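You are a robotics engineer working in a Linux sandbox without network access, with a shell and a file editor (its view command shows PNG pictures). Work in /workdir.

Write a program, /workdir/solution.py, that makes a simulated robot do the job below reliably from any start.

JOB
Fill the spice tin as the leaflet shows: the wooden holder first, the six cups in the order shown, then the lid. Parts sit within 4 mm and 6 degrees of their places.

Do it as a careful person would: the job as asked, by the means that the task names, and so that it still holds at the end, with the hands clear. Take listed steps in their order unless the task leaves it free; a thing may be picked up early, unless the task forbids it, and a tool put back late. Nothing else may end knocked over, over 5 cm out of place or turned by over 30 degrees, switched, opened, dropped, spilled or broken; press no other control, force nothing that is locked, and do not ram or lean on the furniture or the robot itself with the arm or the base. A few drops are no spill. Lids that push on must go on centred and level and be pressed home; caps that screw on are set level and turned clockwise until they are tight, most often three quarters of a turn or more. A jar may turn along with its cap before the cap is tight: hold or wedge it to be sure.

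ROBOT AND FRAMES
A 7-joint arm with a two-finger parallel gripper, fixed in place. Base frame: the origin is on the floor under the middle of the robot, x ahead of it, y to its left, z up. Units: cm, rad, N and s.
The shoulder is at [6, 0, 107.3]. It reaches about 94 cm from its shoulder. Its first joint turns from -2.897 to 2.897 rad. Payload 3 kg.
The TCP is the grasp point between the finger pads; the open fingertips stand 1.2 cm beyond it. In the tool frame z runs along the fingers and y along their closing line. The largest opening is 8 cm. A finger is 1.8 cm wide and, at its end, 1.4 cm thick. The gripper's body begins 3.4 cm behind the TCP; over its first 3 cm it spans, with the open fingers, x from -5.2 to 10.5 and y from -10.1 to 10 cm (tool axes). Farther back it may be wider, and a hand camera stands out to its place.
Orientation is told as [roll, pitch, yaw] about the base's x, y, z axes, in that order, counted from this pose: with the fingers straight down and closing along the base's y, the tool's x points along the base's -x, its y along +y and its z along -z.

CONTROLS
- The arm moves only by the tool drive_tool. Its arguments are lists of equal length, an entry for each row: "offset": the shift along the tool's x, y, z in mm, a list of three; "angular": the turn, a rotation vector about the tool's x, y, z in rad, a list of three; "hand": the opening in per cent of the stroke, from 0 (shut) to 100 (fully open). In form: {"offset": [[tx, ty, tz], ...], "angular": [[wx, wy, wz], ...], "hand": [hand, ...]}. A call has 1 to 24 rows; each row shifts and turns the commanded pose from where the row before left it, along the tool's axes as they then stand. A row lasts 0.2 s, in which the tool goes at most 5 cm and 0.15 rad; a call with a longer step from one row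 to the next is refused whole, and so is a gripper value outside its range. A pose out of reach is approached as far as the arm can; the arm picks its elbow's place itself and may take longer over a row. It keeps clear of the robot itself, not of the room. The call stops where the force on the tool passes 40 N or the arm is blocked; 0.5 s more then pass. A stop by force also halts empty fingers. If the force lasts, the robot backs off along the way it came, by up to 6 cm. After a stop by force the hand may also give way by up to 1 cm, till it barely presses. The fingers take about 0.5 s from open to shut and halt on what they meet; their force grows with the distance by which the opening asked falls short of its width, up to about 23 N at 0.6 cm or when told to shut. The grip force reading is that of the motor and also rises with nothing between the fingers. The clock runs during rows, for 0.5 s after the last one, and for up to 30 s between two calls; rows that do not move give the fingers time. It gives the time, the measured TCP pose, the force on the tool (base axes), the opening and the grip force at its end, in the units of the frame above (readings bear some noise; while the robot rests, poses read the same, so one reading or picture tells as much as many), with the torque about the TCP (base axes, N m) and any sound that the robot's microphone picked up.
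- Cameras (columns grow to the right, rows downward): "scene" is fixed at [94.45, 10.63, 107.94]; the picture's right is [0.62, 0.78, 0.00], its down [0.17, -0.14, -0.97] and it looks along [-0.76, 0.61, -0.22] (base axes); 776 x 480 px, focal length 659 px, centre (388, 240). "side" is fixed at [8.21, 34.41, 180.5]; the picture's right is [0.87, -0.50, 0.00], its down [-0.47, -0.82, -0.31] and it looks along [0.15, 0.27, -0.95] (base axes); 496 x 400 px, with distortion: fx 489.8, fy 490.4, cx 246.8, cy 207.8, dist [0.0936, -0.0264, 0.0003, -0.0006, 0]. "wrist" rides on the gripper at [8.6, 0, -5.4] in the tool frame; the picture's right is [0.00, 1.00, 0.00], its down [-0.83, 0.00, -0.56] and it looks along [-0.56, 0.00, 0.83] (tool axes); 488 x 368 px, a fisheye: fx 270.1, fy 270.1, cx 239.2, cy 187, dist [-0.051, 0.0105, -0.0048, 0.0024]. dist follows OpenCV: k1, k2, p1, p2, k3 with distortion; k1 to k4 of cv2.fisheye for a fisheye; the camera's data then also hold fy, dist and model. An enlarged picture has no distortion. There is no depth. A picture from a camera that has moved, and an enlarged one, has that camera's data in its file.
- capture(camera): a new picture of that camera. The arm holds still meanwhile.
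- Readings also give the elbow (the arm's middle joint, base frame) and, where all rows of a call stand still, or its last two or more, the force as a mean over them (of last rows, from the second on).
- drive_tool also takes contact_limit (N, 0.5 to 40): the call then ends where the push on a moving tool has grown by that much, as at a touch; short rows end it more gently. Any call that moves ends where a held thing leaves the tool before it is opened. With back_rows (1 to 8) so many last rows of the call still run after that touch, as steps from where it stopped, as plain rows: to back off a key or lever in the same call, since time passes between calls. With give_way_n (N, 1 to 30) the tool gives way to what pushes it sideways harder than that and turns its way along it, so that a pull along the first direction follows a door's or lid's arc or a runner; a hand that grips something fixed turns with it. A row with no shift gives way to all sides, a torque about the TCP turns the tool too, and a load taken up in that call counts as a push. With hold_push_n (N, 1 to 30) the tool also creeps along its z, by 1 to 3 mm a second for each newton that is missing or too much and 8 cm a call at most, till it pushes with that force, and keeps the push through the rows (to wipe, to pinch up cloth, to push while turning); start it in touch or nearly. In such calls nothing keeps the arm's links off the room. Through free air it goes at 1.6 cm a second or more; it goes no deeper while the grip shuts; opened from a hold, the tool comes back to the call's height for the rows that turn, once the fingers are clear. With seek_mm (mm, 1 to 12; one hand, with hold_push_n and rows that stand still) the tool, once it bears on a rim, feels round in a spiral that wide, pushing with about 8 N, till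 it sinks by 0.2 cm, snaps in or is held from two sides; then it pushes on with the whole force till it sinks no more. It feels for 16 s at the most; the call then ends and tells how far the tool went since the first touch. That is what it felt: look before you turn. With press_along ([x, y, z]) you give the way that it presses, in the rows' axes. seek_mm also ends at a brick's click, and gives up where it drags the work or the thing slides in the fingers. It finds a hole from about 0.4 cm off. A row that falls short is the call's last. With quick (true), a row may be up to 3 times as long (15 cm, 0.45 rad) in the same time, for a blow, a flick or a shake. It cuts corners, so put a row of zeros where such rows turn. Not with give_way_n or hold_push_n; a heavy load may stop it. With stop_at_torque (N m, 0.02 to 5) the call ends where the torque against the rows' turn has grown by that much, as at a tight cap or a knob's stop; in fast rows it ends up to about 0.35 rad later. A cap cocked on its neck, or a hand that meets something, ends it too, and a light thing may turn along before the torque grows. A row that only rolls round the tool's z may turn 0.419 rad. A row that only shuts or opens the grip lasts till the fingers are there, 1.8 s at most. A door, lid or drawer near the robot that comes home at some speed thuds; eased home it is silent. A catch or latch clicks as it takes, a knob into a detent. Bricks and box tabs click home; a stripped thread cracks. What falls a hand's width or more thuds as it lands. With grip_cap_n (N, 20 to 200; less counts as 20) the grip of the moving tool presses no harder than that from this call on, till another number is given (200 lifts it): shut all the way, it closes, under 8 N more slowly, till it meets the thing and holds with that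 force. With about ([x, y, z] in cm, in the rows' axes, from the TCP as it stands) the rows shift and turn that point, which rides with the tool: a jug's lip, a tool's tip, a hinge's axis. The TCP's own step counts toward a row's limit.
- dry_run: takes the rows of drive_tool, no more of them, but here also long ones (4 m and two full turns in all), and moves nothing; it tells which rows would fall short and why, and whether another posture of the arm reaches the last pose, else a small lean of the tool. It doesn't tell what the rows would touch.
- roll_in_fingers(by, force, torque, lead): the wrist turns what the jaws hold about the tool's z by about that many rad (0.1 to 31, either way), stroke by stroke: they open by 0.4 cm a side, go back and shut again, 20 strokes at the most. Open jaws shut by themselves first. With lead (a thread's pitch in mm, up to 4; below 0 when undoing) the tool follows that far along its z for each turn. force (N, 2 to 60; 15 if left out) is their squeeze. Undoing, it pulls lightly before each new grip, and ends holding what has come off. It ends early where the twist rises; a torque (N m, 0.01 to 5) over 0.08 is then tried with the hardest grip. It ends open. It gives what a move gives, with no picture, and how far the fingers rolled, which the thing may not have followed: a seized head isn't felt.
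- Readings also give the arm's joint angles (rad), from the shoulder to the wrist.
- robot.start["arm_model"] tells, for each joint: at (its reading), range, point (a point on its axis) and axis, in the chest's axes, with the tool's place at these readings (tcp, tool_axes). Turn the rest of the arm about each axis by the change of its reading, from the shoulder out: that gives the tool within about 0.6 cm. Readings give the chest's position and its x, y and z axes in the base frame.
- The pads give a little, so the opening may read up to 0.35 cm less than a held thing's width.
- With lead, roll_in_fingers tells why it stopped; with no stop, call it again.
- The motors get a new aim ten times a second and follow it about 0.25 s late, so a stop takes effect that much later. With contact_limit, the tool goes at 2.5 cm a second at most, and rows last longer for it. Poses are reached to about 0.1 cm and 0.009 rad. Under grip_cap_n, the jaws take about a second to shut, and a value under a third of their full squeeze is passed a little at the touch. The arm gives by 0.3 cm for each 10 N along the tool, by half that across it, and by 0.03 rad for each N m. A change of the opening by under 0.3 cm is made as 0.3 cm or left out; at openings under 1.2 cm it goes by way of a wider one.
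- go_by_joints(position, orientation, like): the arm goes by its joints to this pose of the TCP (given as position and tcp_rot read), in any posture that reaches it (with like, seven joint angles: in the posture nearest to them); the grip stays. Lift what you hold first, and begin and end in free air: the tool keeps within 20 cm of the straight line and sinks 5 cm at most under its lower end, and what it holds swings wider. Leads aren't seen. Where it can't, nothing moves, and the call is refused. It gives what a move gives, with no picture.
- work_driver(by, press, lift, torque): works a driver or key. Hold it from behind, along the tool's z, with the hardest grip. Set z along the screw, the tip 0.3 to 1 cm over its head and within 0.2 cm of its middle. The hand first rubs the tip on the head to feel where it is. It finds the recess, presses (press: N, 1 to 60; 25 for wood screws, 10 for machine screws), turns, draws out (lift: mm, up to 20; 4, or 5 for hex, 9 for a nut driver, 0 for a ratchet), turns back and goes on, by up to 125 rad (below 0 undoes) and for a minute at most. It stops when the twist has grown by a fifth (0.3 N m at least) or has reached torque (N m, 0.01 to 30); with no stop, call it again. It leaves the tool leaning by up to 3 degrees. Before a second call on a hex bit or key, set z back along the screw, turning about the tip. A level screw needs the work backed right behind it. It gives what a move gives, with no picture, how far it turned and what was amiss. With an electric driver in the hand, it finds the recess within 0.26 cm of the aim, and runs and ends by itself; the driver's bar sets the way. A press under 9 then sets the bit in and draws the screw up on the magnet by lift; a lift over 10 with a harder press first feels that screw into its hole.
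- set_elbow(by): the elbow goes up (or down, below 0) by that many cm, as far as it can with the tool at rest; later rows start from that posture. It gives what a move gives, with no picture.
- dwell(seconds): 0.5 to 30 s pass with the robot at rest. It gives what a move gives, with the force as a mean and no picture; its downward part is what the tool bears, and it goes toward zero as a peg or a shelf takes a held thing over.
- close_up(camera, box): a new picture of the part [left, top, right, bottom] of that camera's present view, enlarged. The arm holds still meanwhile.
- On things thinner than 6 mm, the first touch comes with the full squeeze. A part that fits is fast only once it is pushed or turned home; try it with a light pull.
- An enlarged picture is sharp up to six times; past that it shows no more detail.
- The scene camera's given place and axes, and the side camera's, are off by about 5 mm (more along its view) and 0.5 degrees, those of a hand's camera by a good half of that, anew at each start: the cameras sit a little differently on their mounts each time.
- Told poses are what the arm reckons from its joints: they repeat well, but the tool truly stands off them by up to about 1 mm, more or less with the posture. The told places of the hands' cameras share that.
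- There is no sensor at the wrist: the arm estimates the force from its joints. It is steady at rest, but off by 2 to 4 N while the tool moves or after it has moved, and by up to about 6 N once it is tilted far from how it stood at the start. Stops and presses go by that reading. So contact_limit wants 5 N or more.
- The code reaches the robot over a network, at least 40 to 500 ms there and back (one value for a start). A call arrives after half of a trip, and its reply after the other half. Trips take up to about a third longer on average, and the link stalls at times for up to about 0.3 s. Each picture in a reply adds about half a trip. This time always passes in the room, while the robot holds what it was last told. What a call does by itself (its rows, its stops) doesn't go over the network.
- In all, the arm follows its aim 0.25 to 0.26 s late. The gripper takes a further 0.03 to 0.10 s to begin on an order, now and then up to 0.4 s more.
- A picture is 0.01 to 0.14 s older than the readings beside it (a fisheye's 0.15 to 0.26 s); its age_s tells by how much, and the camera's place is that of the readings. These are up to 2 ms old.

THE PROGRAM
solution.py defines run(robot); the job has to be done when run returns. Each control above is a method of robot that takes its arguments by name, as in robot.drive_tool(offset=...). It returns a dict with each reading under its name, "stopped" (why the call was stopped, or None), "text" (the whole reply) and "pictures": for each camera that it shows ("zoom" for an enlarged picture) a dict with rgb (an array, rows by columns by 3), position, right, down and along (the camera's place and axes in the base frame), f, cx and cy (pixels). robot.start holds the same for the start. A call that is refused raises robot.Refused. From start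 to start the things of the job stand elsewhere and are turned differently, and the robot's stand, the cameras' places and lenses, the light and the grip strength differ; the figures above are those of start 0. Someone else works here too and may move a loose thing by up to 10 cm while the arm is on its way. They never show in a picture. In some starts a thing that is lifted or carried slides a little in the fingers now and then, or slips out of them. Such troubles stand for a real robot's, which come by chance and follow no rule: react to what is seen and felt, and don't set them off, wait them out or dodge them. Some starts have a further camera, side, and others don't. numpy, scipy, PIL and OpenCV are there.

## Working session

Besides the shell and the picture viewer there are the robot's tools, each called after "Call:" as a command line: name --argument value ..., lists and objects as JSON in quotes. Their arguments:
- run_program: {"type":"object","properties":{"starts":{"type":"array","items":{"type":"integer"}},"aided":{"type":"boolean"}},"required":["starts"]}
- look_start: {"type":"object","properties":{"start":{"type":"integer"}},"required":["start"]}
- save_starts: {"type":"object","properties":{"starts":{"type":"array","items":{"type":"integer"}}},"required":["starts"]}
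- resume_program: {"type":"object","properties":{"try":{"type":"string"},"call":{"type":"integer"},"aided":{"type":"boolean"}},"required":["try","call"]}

Start 0 reads:
clock: 0.0
position: [-12.26, 41.82, 100.19]
tcp_rot: [0.0, 0.0, 0.0]
wrist_force: [0.0, 0.0, 0.0]
torque: [0.0, 0.0, 0.0]
opening: 8.0
grasp_force: 0.0
joint angles: [1.759, -0.187, 0.222, 2.468, 0.054, 0.855, 1.941]
elbow: [3.79, 1.71, 139.81]
chest position: [-0.03, -0.01, 107.29]
chest axes: [[1.0, 0.0, 0.0], [0.0, 1.0, 0.0], [0.0, 0.0, 1.0]]
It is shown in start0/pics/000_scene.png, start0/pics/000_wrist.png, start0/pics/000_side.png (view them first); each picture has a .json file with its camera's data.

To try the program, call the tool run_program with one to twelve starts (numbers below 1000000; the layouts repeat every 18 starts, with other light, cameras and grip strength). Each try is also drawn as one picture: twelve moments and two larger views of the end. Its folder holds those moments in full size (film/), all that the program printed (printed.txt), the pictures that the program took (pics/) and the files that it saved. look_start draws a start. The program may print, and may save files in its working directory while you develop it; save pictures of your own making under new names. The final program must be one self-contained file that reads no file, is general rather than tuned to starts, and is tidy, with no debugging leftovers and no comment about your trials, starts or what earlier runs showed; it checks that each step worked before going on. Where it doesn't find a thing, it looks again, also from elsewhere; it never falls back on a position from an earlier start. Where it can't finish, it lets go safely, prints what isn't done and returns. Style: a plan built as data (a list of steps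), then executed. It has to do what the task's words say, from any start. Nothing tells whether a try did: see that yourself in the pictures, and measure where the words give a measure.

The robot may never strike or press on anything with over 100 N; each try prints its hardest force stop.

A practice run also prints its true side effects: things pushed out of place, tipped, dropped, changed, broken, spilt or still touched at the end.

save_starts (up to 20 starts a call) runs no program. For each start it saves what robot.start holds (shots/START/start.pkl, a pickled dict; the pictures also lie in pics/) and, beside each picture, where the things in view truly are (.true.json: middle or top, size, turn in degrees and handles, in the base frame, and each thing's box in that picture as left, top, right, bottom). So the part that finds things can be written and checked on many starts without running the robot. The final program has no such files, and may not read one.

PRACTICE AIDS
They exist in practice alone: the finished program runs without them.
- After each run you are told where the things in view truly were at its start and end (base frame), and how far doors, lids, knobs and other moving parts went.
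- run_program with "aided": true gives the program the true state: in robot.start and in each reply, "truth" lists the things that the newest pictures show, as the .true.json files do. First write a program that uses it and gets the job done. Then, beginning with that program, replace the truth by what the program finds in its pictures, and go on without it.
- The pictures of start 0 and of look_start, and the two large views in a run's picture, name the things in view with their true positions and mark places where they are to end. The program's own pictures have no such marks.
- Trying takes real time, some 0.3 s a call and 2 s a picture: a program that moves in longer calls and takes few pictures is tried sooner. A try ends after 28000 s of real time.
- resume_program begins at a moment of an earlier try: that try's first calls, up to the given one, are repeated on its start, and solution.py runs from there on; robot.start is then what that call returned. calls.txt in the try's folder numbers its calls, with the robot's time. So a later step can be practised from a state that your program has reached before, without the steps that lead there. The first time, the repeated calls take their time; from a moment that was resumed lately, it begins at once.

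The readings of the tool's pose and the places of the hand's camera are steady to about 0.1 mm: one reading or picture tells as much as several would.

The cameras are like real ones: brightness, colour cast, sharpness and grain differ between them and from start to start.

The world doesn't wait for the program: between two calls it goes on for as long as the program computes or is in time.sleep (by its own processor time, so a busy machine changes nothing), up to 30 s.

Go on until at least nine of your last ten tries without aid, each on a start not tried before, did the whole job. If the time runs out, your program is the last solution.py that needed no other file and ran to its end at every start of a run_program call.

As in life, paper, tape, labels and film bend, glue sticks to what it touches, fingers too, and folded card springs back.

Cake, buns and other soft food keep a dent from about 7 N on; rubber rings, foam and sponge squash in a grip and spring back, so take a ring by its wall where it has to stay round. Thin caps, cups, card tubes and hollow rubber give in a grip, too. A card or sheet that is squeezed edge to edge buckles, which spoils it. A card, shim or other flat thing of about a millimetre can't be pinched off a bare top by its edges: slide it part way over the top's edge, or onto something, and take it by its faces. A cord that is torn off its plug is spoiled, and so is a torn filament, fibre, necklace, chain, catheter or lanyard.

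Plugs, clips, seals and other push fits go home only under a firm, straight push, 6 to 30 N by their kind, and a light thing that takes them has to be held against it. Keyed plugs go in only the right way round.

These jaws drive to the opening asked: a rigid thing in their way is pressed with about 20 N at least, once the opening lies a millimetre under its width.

```bash
cd /workdir; ls -laR . | head -50; cat start0/pics/*.json; python3 -c "import cv2, scipy, numpy; print(cv2.__version__, scipy.__version__, numpy.__version__)"; nproc; free -g
```

```text
.:
total 16
drwxr-xr-x  4 agent agent 4096 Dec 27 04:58 .
drwxr-xr-x 22 root  root  4096 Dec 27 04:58 ..
drwxr-xr-x  2 agent agent 4096 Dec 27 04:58 pics
drwxr-xr-x  3 agent agent 4096 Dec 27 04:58 start0

./pics:
total 8
drwxr-xr-x 2 agent agent 4096 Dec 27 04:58 .
drwxr-xr-x 4 agent agent 4096 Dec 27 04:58 ..

./start0:
total 12
drwxr-xr-x 3 agent agent 4096 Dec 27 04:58 .
drwxr-xr-x 4 agent agent 4096 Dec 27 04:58 ..
drwxr-xr-x 2 agent agent 4096 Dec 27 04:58 pics

./start0/pics:
total 1004
drwxr-xr-x 2 agent agent   4096 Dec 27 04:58 .
drwxr-xr-x 3 agent agent   4096 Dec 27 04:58 ..
-rw-r--r-- 1 agent agent    195 Jan  1  1970 000_scene.json
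-rw-r--r-- 1 agent agent 469595 Jan  1  1970 000_scene.png
-rw-r--r-- 1 agent agent    271 Jan  1  1970 000_side.json
-rw-r--r-- 1 agent agent 294470 Jan  1  1970 000_side.png
-rw-r--r-- 1 agent agent    269 Jan  1  1970 000_wrist.json
-rw-r--r-- 1 agent agent 238577 Jan  1  1970 000_wrist.png
{"position": [94.45, 10.63, 107.94], "right": [0.6239, 0.7815, 0.0], "down": [0.1748, -0.1396, -0.9747], "along": [-0.7617, 0.6081, -0.2237], "f": 659.4, "cx": 388.0, "cy": 240.0, "age_s": 0.042}{"position": [8.21, 34.41, 180.5], "right": [0.8665, -0.4993, 0.0], "down": [-0.475, -0.8243, -0.308], "along": [0.1538, 0.2669, -0.9514], "f": 489.8, "cx": 246.8, "cy": 207.8, "fy": 490.4, "dist": [0.0936, -0.0264, 0.0003, -0.0006, 0], "model": "radial", "age_s": 0.074}{"position": [-20.88, 41.68, 105.59], "right": [-0.0012, 1.0, 0.0002], "down": [0.8259, 0.0009, 0.5638], "along": [0.5638, 0.0009, -0.8259], "f": 270.1, "cx": 239.2, "cy": 187.0, "fy": 270.1, "dist": [-0.051, 0.0105, -0.0048, 0.0024], "model": "fisheye", "age_s": 0.21}4.12.0 1.16.1 2.3.5
2
               total        used        free      shared  buff/cache   available
Mem:               3           0           3           0           0           3
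Swap:              0           0           0
```

View /workdir/start0/pics/000_scene.png

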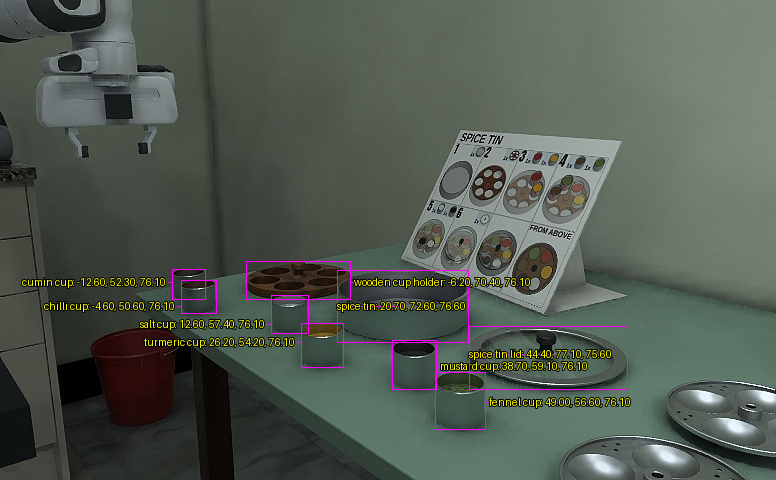

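View /workdir/start0/pics/000_wrist.png

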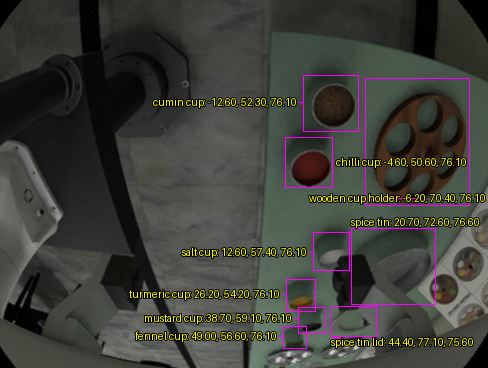

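View /workdir/start0/pics/000_side.png

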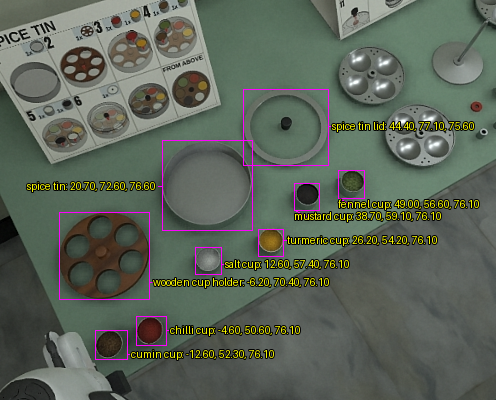

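Call:
save_starts --starts '[0,1,2,3,4,5,6,7,8,9,10,11,12,13,14,15,16,17]'

```text
shots/0: start.pkl, pics/000_scene.true.json, pics/000_wrist.true.json, pics/000_side.true.json
shots/1: start.pkl, pics/000_scene.true.json, pics/000_wrist.true.json, pics/000_side.true.json
shots/2: start.pkl, pics/000_scene.true.json, pics/000_wrist.true.json, pics/000_side.true.json
shots/3: start.pkl, pics/000_scene.true.json, pics/000_wrist.true.json, pics/000_side.true.json
shots/4: start.pkl, pics/000_scene.true.json, pics/000_wrist.true.json, pics/000_side.true.json
shots/5: start.pkl, pics/000_scene.true.json, pics/000_wrist.true.json, pics/000_side.true.json
shots/6: start.pkl, pics/000_scene.true.json, pics/000_wrist.true.json, pics/000_side.true.json
shots/7: start.pkl, pics/000_scene.true.json, pics/000_wrist.true.json, pics/000_side.true.json
shots/8: start.pkl, pics/000_scene.true.json, pics/000_wrist.true.json, pics/000_side.true.json
shots/9: start.pkl, pics/000_scene.true.json, pics/000_wrist.true.json, pics/000_side.true.json
shots/10: start.pkl, pics/000_scene.true.json, pics/000_wrist.true.json, pics/000_side.true.json
shots/11: start.pkl, pics/000_scene.true.json, pics/000_wrist.true.json, pics/000_side.true.json
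shots/12: start.pkl, pics/000_scene.true.json, pics/000_wrist.true.json, pics/000_side.true.json
shots/13: start.pkl, pics/000_scene.true.json, pics/000_wrist.true.json, pics/000_side.true.json
shots/14: start.pkl, pics/000_scene.true.json, pics/000_wrist.true.json, pics/000_side.true.json
shots/15: start.pkl, pics/000_scene.true.json, pics/000_wrist.true.json, pics/000_side.true.json
shots/16: start.pkl, pics/000_scene.true.json, pics/000_wrist.true.json, pics/000_side.true.json
shots/17: start.pkl, pics/000_scene.true.json, pics/000_wrist.true.json, pics/000_side.true.json
```

```bash
cd /workdir; ls shots/0 shots/0/pics; cat shots/0/pics/000_side.true.json; echo; cat shots/0/pics/000_scene.true.json; python3 -c "
import pickle
s=pickle.load(open('shots/0/start.pkl','rb'))
for k,v in s.items():
    if k=='pictures':
        for c,p in v.items(): print(c,{a:(b if a!='rgb' else b.shape) for a,b in p.items()})
    else: print(k,v)
"
```

```text
shots/0:
pics
start.pkl

shots/0/pics:
000_scene.json
000_scene.png
000_scene.true.json
000_side.json
000_side.png
000_side.true.json
000_wrist.json
000_wrist.png
000_wrist.true.json
{"time_s": 0.0, "things": [{"name": "spice tin", "centre": [20.7, 72.6, 76.6], "size": [20.0, 20.0, 5.2], "yaw": 180.0, "tilt": 0, "foot_top_z": [74.0, 79.2], "box": [162, 140, 252, 230]}, {"name": "wooden cup holder", "centre": [-6.2, 70.4, 76.1], "size": [18.9, 18.9, 4.3], "yaw": -167.0, "tilt": 0, "foot_top_z": [74.0, 78.3], "box": [59, 212, 149, 299]}, {"name": "turmeric cup", "centre": [26.2, 54.2, 76.1], "size": [5.2, 5.2, 4.2], "yaw": -119.0, "tilt": 0, "foot_top_z": [74.0, 78.2], "box": [258, 229, 283, 256]}, {"name": "chilli cup", "centre": [-4.6, 50.6, 76.1], "size": [5.2, 5.2, 4.2], "yaw": -162.0, "tilt": 0, "foot_top_z": [74.0, 78.2], "box":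 [136, 316, 166, 345]}, {"name": "fennel cup", "centre": [49.0, 56.6, 76.1], "size": [5.2, 5.2, 4.2], "yaw": -144.0, "tilt": 0, "foot_top_z": [74.0, 78.2], "box": [338, 170, 364, 198]}, {"name": "cumin cup", "centre": [-12.6, 52.3, 76.1], "size": [5.2, 5.2, 4.2], "yaw": -83.0, "tilt": 0, "foot_top_z": [74.0, 78.2], "box": [95, 330, 127, 359]}, {"name": "mustard cup", "centre": [38.7, 59.1, 76.1], "size": [5.2, 5.2, 4.2], "yaw": -15.0, "tilt": 0, "foot_top_z": [74.0, 78.2], "box": [294, 183, 319, 210]}, {"name": "salt cup", "centre": [12.6, 57.4, 76.1], "size": [5.2, 5.2, 4.2], "yaw": 114.0, "tilt": 0, "foot_top_z": [74.0, 78.2], "box": [195, 247, 221, 274]}, {"name": "spice tin lid", "centre": [44.4, 77.1, 75.6], "size": [20.1, 20.1, 3.3], "yaw": 82.0, "tilt": 0, "foot_top_z": [74.0, 77.3], "box": [243, 89, 328, 165]}]}
{"time_s": 0.0, "things": [{"name": "spice tin", "centre": [20.7, 72.6, 76.6], "size": [20.0, 20.0, 5.2], "yaw": 180.0, "tilt": 0, "foot_top_z": [74.0, 79.2], "box": [337, 270, 468, 342]}, {"name": "wooden cup holder", "centre": [-6.2, 70.4, 76.1], "size": [18.9, 18.9, 4.3], "yaw": -167.0, "tilt": 0, "foot_top_z": [74.0, 78.3], "box": [246, 261, 350, 299]}, {"name": "turmeric cup", "centre": [26.2, 54.2, 76.1], "size": [5.2, 5.2, 4.2], "yaw": -119.0, "tilt": 0, "foot_top_z": [74.0, 78.2], "box": [301, 323, 343, 367]}, {"name": "chilli cup", "centre": [-4.6, 50.6, 76.1], "size": [5.2, 5.2, 4.2], "yaw": -162.0, "tilt": 0, "foot_top_z": [74.0, 78.2], "box": [181, 280, 216, 313]}, {"name": "fennel cup", "centre": [49.0, 56.6, 76.1], "size": [5.2, 5.2, 4.2], "yaw": -144.0, "tilt": 0, "foot_top_z": [74.0, 78.2], "box": [435, 372, 485, 429]}, {"name": "cumin cup", "centre": [-12.6, 52.3, 76.1], "size": [5.2, 5.2, 4.2], "yaw": -83.0, "tilt": 0, "foot_top_z": [74.0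, 78.2], "box": [172, 269, 205, 299]}, {"name": "mustard cup", "centre": [38.7, 59.1, 76.1], "size": [5.2, 5.2, 4.2], "yaw": -15.0, "tilt": 0, "foot_top_z": [74.0, 78.2], "box": [392, 340, 436, 389]}, {"name": "salt cup", "centre": [12.6, 57.4, 76.1], "size": [5.2, 5.2, 4.2], "yaw": 114.0, "tilt": 0, "foot_top_z": [74.0, 78.2], "box": [271, 295, 308, 333]}, {"name": "spice tin lid", "centre": [44.4, 77.1, 75.6], "size": [20.1, 20.1, 3.3], "yaw": 82.0, "tilt": 0, "foot_top_z": [74.0, 77.3], "box": [469, 326, 627, 389]}]}stopped None
text clock: 0.0
position: [-12.26, 41.82, 100.19]
tcp_rot: [0.0, 0.0, 0.0]
wrist_force: [0.0, 0.0, 0.0]
torque: [0.0, 0.0, 0.0]
opening: 8.0
grasp_force: 0.0
joint angles: [1.759, -0.187, 0.222, 2.468, 0.054, 0.855, 1.941]
elbow: [3.79, 1.71, 139.81]
chest position: [-0.03, -0.01, 107.29]
chest axes: [[1.0, 0.0, 0.0], [0.0, 1.0, 0.0], [0.0, 0.0, 1.0]]
clock 0.0
position [-12.26, 41.82, 100.19]
tcp_rot [0.0, 0.0, 0.0]
wrist_force [0.0, 0.0, 0.0]
torque [0.0, 0.0, 0.0]
opening 8.0
grasp_force 0.0
joint angles [1.759, -0.187, 0.222, 2.468, 0.054, 0.855, 1.941]
elbow [3.79, 1.71, 139.81]
chest position [-0.03, -0.01, 107.29]
chest axes [[1.0, 0.0, 0.0], [0.0, 1.0, 0.0], [0.0, 0.0, 1.0]]
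scene {'position': array([ 94.45,  10.63, 107.94]), 'right': array([0.6239, 0.7815, 0.    ]), 'down': array([ 0.1748, -0.1396, -0.9747]), 'along': array([-0.7617,  0.6081, -0.2237]), 'f': 659.4, 'cx': 388.0, 'cy': 240.0, 'age_s': 0.042, 'rgb': (480, 776, 3)}
wrist {'position': array([-20.88,  41.68, 105.59]), 'right': array([-1.2e-03,  1.0e+00,  2.0e-04]), 'down': array([0.8259, 0.0009, 0.5638]), 'along': array([ 0.5638,  0.0009, -0.8259]), 'f': 270.1, 'cx': 239.2, 'cy': 187.0, 'fy': 270.1, 'dist': array([-0.051 ,  0.0105, -0.0048,  0.0024]), 'model': 'fisheye', 'age_s': 0.21, 'rgb': (368, 488, 3)}
side {'position': array([  8.21,  34.41, 180.5 ]), 'right': array([ 0.8665, -0.4993,  0.    ]), 'down': array([-0.475 , -0.8243, -0.308 ]), 'along': array([ 0.1538,  0.2669, -0.9514]), 'f': 489.8, 'cx': 246.8, 'cy': 207.8, 'fy': 490.4, 'dist': array([ 0.0936, -0.0264,  0.0003, -0.0006,  0.    ]), 'model': 'radial', 'age_s': 0.074, 'rgb': (400, 496, 3)}
arm_model {'at': [1.75964, -0.18588, 0.22096, 2.46737, 0.05358, 0.85556, 1.94116], 'range': [[-2.86234, 2.86234], [-1.72788, 1.72788], [-2.86234, 2.86234], [0.10472, 3.03687], [-2.86234, 2.86234], [-0.57596, 3.12414], [-3.64774, 2.07694]], 'point': [[6.0, 0.0, 0.0], [6.0, 0.0, 0.0], [7.1, -5.74, 31.06], [3.84, 1.69, 32.54], [-9.05, 33.6, 13.61], [-9.05, 33.6, 13.61], [-12.24, 41.81, 2.92]], 'axis': [[0.0, 0.0, 1.0], [-0.9822, -0.1877, 0.0], [0.0347, -0.1816, 0.9828], [-0.9179, -0.3947, -0.0405], [-0.2739, 0.7042, -0.6551], [-0.932, -0.3626, -0.0001], [-0.0002, 0.0008, -1.0]], 'slides': [False, False, False, False, False, False, False], 'tcp': [-12.25, 41.82, -7.08], 'tool_axes': [[-1.0, -0.0007, 0.0002], [-0.0007, 1.0, 0.0008], [-0.0002, 0.0008, -1.0]]}
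```

```bash
cd /workdir; python3 -c "
import pickle,json,glob,numpy as np
np.set_printoptions(precision=2,suppress=True,linewidth=200)
for i in range(18):
    s=pickle.load(open(f'shots/{i}/start.pkl','rb'))
    print('==',i,s['position'],s['tcp_rot'],s['chest position'],s['joint angles'], s['arm_model']['point'][0])
    for c in ['scene','side','wrist']:
        if c in s: p=s[c]; print('  ',c,p['position'],p['along'],p['f'],p['rgb'].shape,p.get('model'))
    th={}
    for f in glob.glob(f'shots/{i}/pics/*.true.json'):
        for t in json.load(open(f))['things']: th[t['name']]=t
    for n in sorted(th): t=th[n]; print('     ',n,t['centre'],t['size'],t['yaw'],t['foot_top_z'])
"
python3 -c "
from PIL import Image
for cam,(w,h) in dict(scene=(776,480),side=(496,400),wrist=(488,368)).items():
  for part in range(3):
    ims=[Image.open(f'shots/{i}/pics/000_{cam}.png') for i in range(part*6,part*6+6)]
    M=Image.new('RGB',(w*(2 if cam=='scene' else 3),h*(3 if cam=='scene' else 2)))
    n=2 if cam=='scene' else 3
    for k,im in enumerate(ims): M.paste(im,((k%n)*w,(k//n)*h))
    M.save(f'/tmp/m_{cam}_{part}.png')
"
```

```text
== 0 [-12.26, 41.82, 100.19] [0.0, 0.0, 0.0] [-0.03, -0.01, 107.29] [1.759, -0.187, 0.222, 2.468, 0.054, 0.855, 1.941] [6.0, 0.0, 0.0]
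      chilli cup [-4.6, 50.6, 76.1] [5.2, 5.2, 4.2] -162.0 [74.0, 78.2]
      cumin cup [-12.6, 52.3, 76.1] [5.2, 5.2, 4.2] -83.0 [74.0, 78.2]
      fennel cup [49.0, 56.6, 76.1] [5.2, 5.2, 4.2] -144.0 [74.0, 78.2]
      mustard cup [38.7, 59.1, 76.1] [5.2, 5.2, 4.2] -15.0 [74.0, 78.2]
      salt cup [12.6, 57.4, 76.1] [5.2, 5.2, 4.2] 114.0 [74.0, 78.2]
      spice tin [20.7, 72.6, 76.6] [20.0, 20.0, 5.2] 180.0 [74.0, 79.2]
      spice tin lid [44.4, 77.1, 75.6] [20.1, 20.1, 3.3] 82.0 [74.0, 77.3]
      turmeric cup [26.2, 54.2, 76.1] [5.2, 5.2, 4.2] -119.0 [74.0, 78.2]
      wooden cup holder [-6.2, 70.4, 76.1] [18.9, 18.9, 4.3] -167.0 [74.0, 78.3]
== 1 [15.52, 47.77, 100.08] [0.0, 0.0, 0.0] [0.01, 0.01, 107.31] [1.354, -0.089, 0.019, 2.368, 0.002, 0.862, 1.374] [6.0, 0.0, 0.0]
      chilli cup [-14.9, 53.2, 76.1] [5.2, 5.2, 4.2] -159.0 [74.0, 78.2]
      cumin cup [-12.0, 44.4, 76.1] [5.2, 5.2, 4.2] 90.0 [74.0, 78.2]
      fennel cup [8.4, 45.1, 76.1] [5.2, 5.2, 4.2] 169.0 [74.0, 78.2]
      mustard cup [19.5, 49.3, 76.1] [5.2, 5.2, 4.2] -81.0 [74.0, 78.2]
      salt cup [-2.0, 45.4, 76.1] [5.2, 5.2, 4.2] -89.0 [74.0, 78.2]
      spice tin [14.8, 70.0, 76.6] [20.0, 20.0, 5.2] -168.0 [74.0, 79.2]
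      spice tin lid [40.8, 68.8, 75.6] [20.1, 20.1, 3.3] -11.0 [74.0, 77.3]
      turmeric cup [30.4, 48.2, 76.1] [5.2, 5.2, 4.2] 114.0 [74.0, 78.2]
      wooden cup holder [-9.6, 70.4, 76.1] [18.9, 18.9, 4.3] -6.0 [74.0, 78.3]
== 2 [36.69, 42.31, 103.47] [0.0, 0.0, 0.0] [-0.0, -0.01, 107.31] [0.934, -0.035, 0.009, 2.21, 0.0, 0.967, 0.942] [6.0, 0.0, 0.0]
      chilli cup [-8.7, 51.7, 76.1] [5.2, 5.2, 4.2] -57.0 [74.0, 78.2]
      cumin cup [18.1, 55.8, 76.1] [5.2, 5.2, 4.2] 124.0 [74.0, 78.2]
      fennel cup [47.9, 56.1, 76.1] [5.2, 5.2, 4.2] 96.0 [74.0, 78.2]
      mustard cup [29.4, 54.8, 76.1] [5.2, 5.2, 4.2] 8.0 [74.0, 78.2]
      salt cup [9.4, 51.2, 76.1] [5.2, 5.2, 4.2] 163.0 [74.0, 78.2]
      spice tin [25.0, 74.7, 76.6] [20.0, 20.0, 5.2] -177.0 [74.0, 79.2]
      spice tin lid [50.8, 72.2, 75.6] [20.1, 20.1, 3.3] -180.0 [74.0, 77.3]
      turmeric cup [38.9, 55.4, 76.1] [5.2, 5.2, 4.2] 172.0 [74.0, 78.2]
      wooden cup holder [-1.0, 67.9, 76.1] [18.9, 18.9, 4.3] -169.0 [74.0, 78.3]
== 3 [7.52, 43.46, 104.25] [0.0, 0.0, 0.001] [-0.01, 0.0, 107.3] [1.192, -0.323, 0.333, 2.477, 0.126, 0.974, 1.436] [6.0, 0.0, 0.0]
      chilli cup [-18.2, 56.2, 76.1] [5.2, 5.2, 4.2] -27.0 [74.0, 78.2]
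      cumin cup [34.1, 51.3, 76.1] [5.2, 5.2, 4.2] 161.0 [74.0, 78.2]
      fennel cup [25.5, 55.3, 76.1] [5.2, 5.2, 4.2] -108.0 [74.0, 78.2]
      mustard cup [17.1, 54.8, 76.1] [5.2, 5.2, 4.2] 1.0 [74.0, 78.2]
      salt cup [-5.6, 56.1, 76.1] [5.2, 5.2, 4.2] 89.0 [74.0, 78.2]
      spice tin [11.3, 74.0, 76.6] [20.0, 20.0, 5.2] 165.0 [74.0, 79.2]
      spice tin lid [38.4, 74.9, 75.6] [20.1, 20.1, 3.3] -176.0 [74.0, 77.3]
      turmeric cup [43.9, 56.9, 76.1] [5.2, 5.2, 4.2] 35.0 [74.0, 78.2]
      wooden cup holder [-14.8, 73.1, 76.1] [18.9, 18.9, 4.3] 94.0 [74.0, 78.3]
== 4 [38.32, 27.28, 108.44] [0.0, 0.0, -0.002] [0.01, 0.0, 107.32] [0.686, -0.389, 0.014, 2.443, 0.005, 1.089, 0.698] [6.0, 0.0, 0.0]
      chilli cup [-7.8, 48.1, 76.1] [5.2, 5.2, 4.2] 35.0 [74.0, 78.2]
      cumin cup [14.2, 47.3, 76.1] [5.2, 5.2, 4.2] 115.0 [74.0, 78.2]
      fennel cup [49.0, 49.1, 76.1] [5.2, 5.2, 4.2] 1.0 [74.0, 78.2]
      mustard cup [22.2, 46.4, 76.1] [5.2, 5.2, 4.2] -99.0 [74.0, 78.2]
      salt cup [8.2, 55.5, 76.1] [5.2, 5.2, 4.2] 95.0 [74.0, 78.2]
      spice tin [18.0, 71.3, 76.6] [20.0, 20.0, 5.2] -176.0 [74.0, 79.2]
      spice tin lid [44.9, 70.0, 75.6] [20.1, 20.1, 3.3] 167.0 [74.0, 77.3]
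      turmeric cup [35.6, 50.9, 76.1] [5.2, 5.2, 4.2] 76.0 [74.0, 78.2]
      wooden cup holder [-10.5, 68.2, 76.1] [18.9, 18.9, 4.3] 46.0 [74.0, 78.3]
== 5 [26.85, 39.25, 102.45] [0.0, 0.0, -0.002] [-0.0, -0.0, 107.29] [1.068, -0.251, 0.014, 2.475, 0.005, 0.918, 1.08] [6.0, 0.0, 0.0]
      chilli cup [-6.3, 50.2, 76.1] [5.2, 5.2, 4.2] 12.0 [74.0, 78.2]
      cumin cup [26.6, 49.3, 76.1] [5.2, 5.2, 4.2] -75.0 [74.0, 78.2]
      fennel cup [46.3, 52.5, 76.1] [5.2, 5.2, 4.2] -94.0 [74.0, 78.2]
      mustard cup [59.0, 55.3, 76.1] [5.2, 5.2, 4.2] 64.0 [74.0, 78.2]
      salt cup [11.2, 49.7, 76.1] [5.2, 5.2, 4.2] 105.0 [74.0, 78.2]
      spice tin [21.2, 70.6, 76.6] [20.0, 20.0, 5.2] 176.0 [74.0, 79.2]
      spice tin lid [50.6, 71.2, 75.6] [20.1, 20.1, 3.3] -92.0 [74.0, 77.3]
      turmeric cup [37.7, 49.2, 76.1] [5.2, 5.2, 4.2] -146.0 [74.0, 78.2]
      wooden cup holder [-3.5, 72.2, 76.1] [18.9, 18.9, 4.3] -177.0 [74.0, 78.3]
== 6 [36.92, 14.58, 106.88] [0.002, 0.0, -0.001] [0.01, 0.0, 107.31] [0.429, -0.653, 0.01, 2.688, 0.009, 1.107, 0.435] [6.0, 0.0, 0.0]
      chilli cup [-14.5, 49.0, 76.1] [5.2, 5.2, 4.2] 114.0 [74.0, 78.2]
      cumin cup [14.2, 48.6, 76.1] [5.2, 5.2, 4.2] -98.0 [74.0, 78.2]
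      fennel cup [47.5, 51.5, 76.1] [5.2, 5.2, 4.2] 1.0 [74.0, 78.2]
      mustard cup [22.5, 48.5, 76.1] [5.2, 5.2, 4.2] -56.0 [74.0, 78.2]
      salt cup [-3.5, 48.4, 76.1] [5.2, 5.2, 4.2] 88.0 [74.0, 78.2]
      spice tin [13.3, 67.0, 76.6] [20.0, 20.0, 5.2] 84.0 [74.0, 79.2]
      spice tin lid [40.7, 68.1, 75.6] [20.1, 20.1, 3.3] 99.0 [74.0, 77.3]
      turmeric cup [31.2, 50.1, 76.1] [5.2, 5.2, 4.2] 101.0 [74.0, 78.2]
      wooden cup holder [-13.3, 67.4, 76.1] [18.9, 18.9, 4.3] -37.0 [74.0, 78.3]
== 7 [43.29, 21.87, 105.41] [-0.002, 0.002, 0.0] [0.01, -0.01, 107.3] [0.501, -0.326, 0.028, 2.466, 0.01, 1.004, 0.524] [6.0, 0.0, 0.0]
      chilli cup [-3.6, 45.8, 76.1] [5.2, 5.2, 4.2] 95.0 [74.0, 78.2]
      cumin cup [19.8, 51.4, 76.1] [5.2, 5.2, 4.2] 117.0 [74.0, 78.2]
      fennel cup [48.0, 48.4, 76.1] [5.2, 5.2, 4.2] -133.0 [74.0, 78.2]
      mustard cup [29.0, 50.3, 76.1] [5.2, 5.2, 4.2] -172.0 [74.0, 78.2]
      salt cup [3.8, 45.2, 76.1] [5.2, 5.2, 4.2] -169.0 [74.0, 78.2]
      spice tin [23.0, 66.5, 76.6] [20.0, 20.0, 5.2] 180.0 [74.0, 79.2]
      spice tin lid [46.0, 68.1, 75.6] [20.1, 20.1, 3.3] -173.0 [74.0, 77.3]
      turmeric cup [36.2, 48.1, 76.1] [5.2, 5.2, 4.2] 94.0 [74.0, 78.2]
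      wooden cup holder [0.6, 62.2, 76.1] [18.9, 18.9, 4.3] 93.0 [74.0, 78.3]
== 8 [41.42, -12.72, 103.35] [0.0, 0.0, 0.0] [-0.0, 0.01, 107.29] [-0.326, -0.485, -0.019, 2.66, -0.01, 0.967, -0.335] [6.0, 0.0, 0.0]
      chilli cup [39.0, 55.9, 76.1] [5.2, 5.2, 4.2] 15.0 [74.0, 78.2]
      cumin cup [51.8, 32.7, 76.1] [5.2, 5.2, 4.2] 139.0 [74.0, 78.2]
      fennel cup [68.9, 19.6, 76.1] [5.2, 5.2, 4.2] 28.0 [74.0, 78.2]
      mustard cup [61.2, 24.3, 76.1] [5.2, 5.2, 4.2] 4.0 [74.0, 78.2]
      salt cup [42.6, 42.1, 76.1] [5.2, 5.2, 4.2] 34.0 [74.0, 78.2]
      spice tin [70.1, 41.5, 76.6] [20.0, 20.0, 5.2] -48.0 [74.0, 79.2]
      spice tin lid [89.2, 26.4, 75.6] [20.1, 20.1, 3.3] -137.0 [74.0, 77.3]
      turmeric cup [76.2, 6.1, 76.1] [5.2, 5.2, 4.2] 66.0 [74.0, 78.2]
      wooden cup holder [54.1, 69.5, 76.1] [18.9, 18.9, 4.3] -100.0 [74.0, 78.3]
== 9 [4.03, 50.16, 100.99] [0.002, 0.0, 0.0] [-0.01, 0.0, 107.3] [1.293, -0.065, 0.314, 2.309, 0.026, 0.892, 1.59] [6.0, 0.0, 0.0]
      chilli cup [-3.2, 42.3, 76.1] [5.2, 5.2, 4.2] 178.0 [74.0, 78.2]
      cumin cup [17.5, 43.1, 76.1] [5.2, 5.2, 4.2] -74.0 [74.0, 78.2]
      fennel cup [51.4, 41.8, 76.1] [5.2, 5.2, 4.2] 49.0 [74.0, 78.2]
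      mustard cup [26.0, 47.5, 76.1] [5.2, 5.2, 4.2] 169.0 [74.0, 78.2]
      salt cup [6.3, 43.1, 76.1] [5.2, 5.2, 4.2] 26.0 [74.0, 78.2]
      spice tin [26.2, 63.4, 76.6] [20.0, 20.0, 5.2] 174.0 [74.0, 79.2]
      spice tin lid [52.0, 61.6, 75.6] [20.1, 20.1, 3.3] 173.0 [74.0, 77.3]
      turmeric cup [35.8, 45.9, 76.1] [5.2, 5.2, 4.2] -2.0 [74.0, 78.2]
      wooden cup holder [0.8, 58.8, 76.1] [18.9, 18.9, 4.3] -174.0 [74.0, 78.3]
== 10 [41.27, 37.84, 100.36] [0.0, 0.0, 0.0] [0.0, -0.01, 107.29] [0.819, -0.009, 0.002, 2.265, 0.0, 0.885, 0.82] [6.0, 0.0, 0.0]
      chilli cup [4.4, 43.1, 76.1] [5.2, 5.2, 4.2] 98.0 [74.0, 78.2]
      cumin cup [13.9, 42.9, 76.1] [5.2, 5.2, 4.2] -110.0 [74.0, 78.2]
      fennel cup [45.8, 40.4, 76.1] [5.2, 5.2, 4.2] -98.0 [74.0, 78.2]
      idli plate [75.0, 44.0, 75.2] [16.0, 16.0, 2.5] -160.0 [74.0, 76.5]
      mustard cup [32.7, 37.1, 76.1] [5.2, 5.2, 4.2] 150.0 [74.0, 78.2]
      salt cup [4.8, 35.5, 76.1] [5.2, 5.2, 4.2] -88.0 [74.0, 78.2]
      spice tin [21.0, 60.4, 76.6] [20.0, 20.0, 5.2] 169.0 [74.0, 79.2]
      spice tin lid [50.8, 56.1, 75.6] [20.1, 20.1, 3.3] 96.0 [74.0, 77.3]
      turmeric cup [23.8, 43.5, 76.1] [5.2, 5.2, 4.2] 168.0 [74.0, 78.2]
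      wooden cup holder [-5.4, 59.6, 76.1] [18.9, 18.9, 4.3] -17.0 [74.0, 78.3]
== 11 [5.09, 37.82, 99.52] [0.0, 0.0, -0.002] [-0.02, 0.01, 107.29] [1.199, -0.447, 0.407, 2.705, 0.227, 0.864, 1.424] [6.0, 0.0, 0.0]
      chilli cup [-14.0, 42.2, 76.1] [5.2, 5.2, 4.2] -82.0 [74.0, 78.2]
      cumin cup [14.8, 35.8, 76.1] [5.2, 5.2, 4.2] 18.0 [74.0, 78.2]
      fennel cup [33.6, 43.0, 76.1] [5.2, 5.2, 4.2] -52.0 [74.0, 78.2]
      mustard cup [23.7, 39.0, 76.1] [5.2, 5.2, 4.2] 168.0 [74.0, 78.2]
      salt cup [5.1, 40.4, 76.1] [5.2, 5.2, 4.2] 86.0 [74.0, 78.2]
      spice tin [17.1, 56.0, 76.6] [20.0, 20.0, 5.2] -172.0 [74.0, 79.2]
      spice tin lid [43.3, 63.6, 75.6] [20.1, 20.1, 3.3] -172.0 [74.0, 77.3]
      turmeric cup [43.9, 43.1, 76.1] [5.2, 5.2, 4.2] -33.0 [74.0, 78.2]
      wooden cup holder [-7.8, 59.8, 76.1] [18.9, 18.9, 4.3] 14.0 [74.0, 78.3]
== 12 [4.46, 41.48, 109.47] [0.0, 0.0, 0.0] [0.0, 0.0, 107.3] [1.131, -0.468, 0.431, 2.44, 0.209, 1.14, 1.431] [6.0, 0.0, 0.0]
      chilli cup [-4.9, 48.0, 76.1] [5.2, 5.2, 4.2] -48.0 [74.0, 78.2]
      cumin cup [18.5, 41.9, 76.1] [5.2, 5.2, 4.2] 70.0 [74.0, 78.2]
      fennel cup [51.8, 43.7, 76.1] [5.2, 5.2, 4.2] 138.0 [74.0, 78.2]
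      mustard cup [40.7, 41.2, 76.1] [5.2, 5.2, 4.2] 62.0 [74.0, 78.2]
      salt cup [4.4, 43.3, 76.1] [5.2, 5.2, 4.2] -94.0 [74.0, 78.2]
      spice tin [22.5, 62.6, 76.6] [20.0, 20.0, 5.2] -90.0 [74.0, 79.2]
      spice tin lid [44.8, 61.4, 75.6] [20.1, 20.1, 3.3] -177.0 [74.0, 77.3]
      turmeric cup [32.3, 44.0, 76.1] [5.2, 5.2, 4.2] -105.0 [74.0, 78.2]
      wooden cup holder [-1.0, 64.5, 76.1] [18.9, 18.9, 4.3] 9.0 [74.0, 78.3]
== 13 [45.46, -16.95, 106.98] [0.0, 0.0, 0.0] [-0.02, 0.01, 107.3] [-0.049, -0.375, -0.335, 2.447, -0.14, 1.054, -0.293] [6.0, 0.0, 0.0]
      chilli cup [21.5, 40.3, 76.1] [5.2, 5.2, 4.2] -140.0 [74.0, 78.2]
      cumin cup [35.2, 13.3, 76.1] [5.2, 5.2, 4.2] -66.0 [74.0, 78.2]
      fennel cup [63.6, 0.0, 76.1] [5.2, 5.2, 4.2] 142.0 [74.0, 78.2]
      mustard cup [45.4, 10.2, 76.1] [5.2, 5.2, 4.2] 143.0 [74.0, 78.2]
      salt cup [27.0, 30.2, 76.1] [5.2, 5.2, 4.2] 29.0 [74.0, 78.2]
      spice tin [54.2, 28.4, 76.6] [20.0, 20.0, 5.2] -131.0 [74.0, 79.2]
      spice tin lid [75.1, 13.4, 75.6] [20.1, 20.1, 3.3] 113.0 [74.0, 77.3]
      turmeric cup [53.3, -0.8, 76.1] [5.2, 5.2, 4.2] -59.0 [74.0, 78.2]
      wooden cup holder [37.8, 44.6, 76.1] [18.9, 18.9, 4.3] 48.0 [74.0, 78.3]
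== 14 [25.9, 48.62, 104.68] [0.0, 0.0, 0.0] [0.01, 0.02, 107.3] [1.176, -0.04, 0.005, 2.183, 0.0, 0.998, 1.183] [6.0, 0.0, 0.0]
      chilli cup [-0.4, 45.6, 76.1] [5.2, 5.2, 4.2] -154.0 [74.0, 78.2]
      cumin cup [45.2, 38.9, 76.1] [5.2, 5.2, 4.2] 5.0 [74.0, 78.2]
      fennel cup [32.7, 40.0, 76.1] [5.2, 5.2, 4.2] -81.0 [74.0, 78.2]
      mustard cup [32.7, 48.9, 76.1] [5.2, 5.2, 4.2] 30.0 [74.0, 78.2]
      salt cup [18.0, 45.5, 76.1] [5.2, 5.2, 4.2] -139.0 [74.0, 78.2]
      spice tin [29.9, 65.5, 76.6] [20.0, 20.0, 5.2] -174.0 [74.0, 79.2]
      spice tin lid [56.6, 64.4, 75.6] [20.1, 20.1, 3.3] -83.0 [74.0, 77.3]
      turmeric cup [47.0, 47.6, 76.1] [5.2, 5.2, 4.2] -168.0 [74.0, 78.2]
      wooden cup holder [4.6, 65.5, 76.1] [18.9, 18.9, 4.3] -170.0 [74.0, 78.3]
== 15 [38.26, 29.83, 107.05] [0.0, 0.0, 0.0] [0.01, 0.01, 107.3] [0.733, -0.323, 0.014, 2.421, 0.005, 1.044, 0.744] [6.0, 0.0, 0.0]
      chilli cup [-11.1, 52.7, 76.1] [5.2, 5.2, 4.2] 180.0 [74.0, 78.2]
      cumin cup [12.1, 49.4, 76.1] [5.2, 5.2, 4.2] -59.0 [74.0, 78.2]
      fennel cup [48.2, 52.1, 76.1] [5.2, 5.2, 4.2] -155.0 [74.0, 78.2]
      mustard cup [22.0, 51.2, 76.1] [5.2, 5.2, 4.2] -169.0 [74.0, 78.2]
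      salt cup [1.6, 47.7, 76.1] [5.2, 5.2, 4.2] -88.0 [74.0, 78.2]
      spice tin [18.6, 69.6, 76.6] [20.0, 20.0, 5.2] -179.0 [74.0, 79.2]
      spice tin lid [42.8, 69.8, 75.6] [20.1, 20.1, 3.3] 177.0 [74.0, 77.3]
      turmeric cup [38.8, 49.7, 76.1] [5.2, 5.2, 4.2] 44.0 [74.0, 78.2]
      wooden cup holder [-7.6, 70.1, 76.1] [18.9, 18.9, 4.3] 1.0 [74.0, 78.3]
== 16 [-8.33, 47.8, 104.87] [0.002, 0.0, -0.002] [0.01, 0.02, 107.3] [1.11, -0.162, 0.733, 2.267, 0.127, 0.997, 1.768] [6.0, 0.0, 0.0]
      chilli cup [-14.1, 53.3, 76.1] [5.2, 5.2, 4.2] 59.0 [74.0, 78.2]
      cumin cup [-5.7, 53.3, 76.1] [5.2, 5.2, 4.2] 76.0 [74.0, 78.2]
      fennel cup [30.0, 51.9, 76.1] [5.2, 5.2, 4.2] -132.0 [74.0, 78.2]
      mustard cup [2.6, 55.1, 76.1] [5.2, 5.2, 4.2] 161.0 [74.0, 78.2]
      salt cup [-23.9, 52.6, 76.1] [5.2, 5.2, 4.2] -108.0 [74.0, 78.2]
      spice tin [8.9, 73.3, 76.6] [20.0, 20.0, 5.2] -179.0 [74.0, 79.2]
      spice tin lid [33.4, 71.5, 75.6] [20.1, 20.1, 3.3] -179.0 [74.0, 77.3]
      turmeric cup [20.4, 55.7, 76.1] [5.2, 5.2, 4.2] 50.0 [74.0, 78.2]
      wooden cup holder [-16.8, 73.6, 76.1] [18.9, 18.9, 4.3] 138.0 [74.0, 78.3]
== 17 [7.03, 37.86, 100.35] [-0.002, 0.0, 0.0] [-0.0, 0.0, 107.3] [1.262, -0.443, 0.286, 2.695, 0.159, 0.881, 1.421] [6.0, 0.0, 0.0]
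      chilli cup [-16.5, 48.5, 76.1] [5.2, 5.2, 4.2] 135.0 [74.0, 78.2]
      cumin cup [9.7, 52.6, 76.1] [5.2, 5.2, 4.2] -179.0 [74.0, 78.2]
      fennel cup [45.8, 53.5, 76.1] [5.2, 5.2, 4.2] 22.0 [74.0, 78.2]
      mustard cup [18.3, 52.3, 76.1] [5.2, 5.2, 4.2] 179.0 [74.0, 78.2]
      salt cup [-7.1, 51.7, 76.1] [5.2, 5.2, 4.2] 101.0 [74.0, 78.2]
      spice tin [15.4, 69.8, 76.6] [20.0, 20.0, 5.2] 176.0 [74.0, 79.2]
      spice tin lid [40.2, 73.8, 75.6] [20.1, 20.1, 3.3] -179.0 [74.0, 77.3]
      turmeric cup [26.3, 53.6, 76.1] [5.2, 5.2, 4.2] 23.0 [74.0, 78.2]
      wooden cup holder [-8.6, 68.3, 76.1] [18.9, 18.9, 4.3] -173.0 [74.0, 78.3]
```

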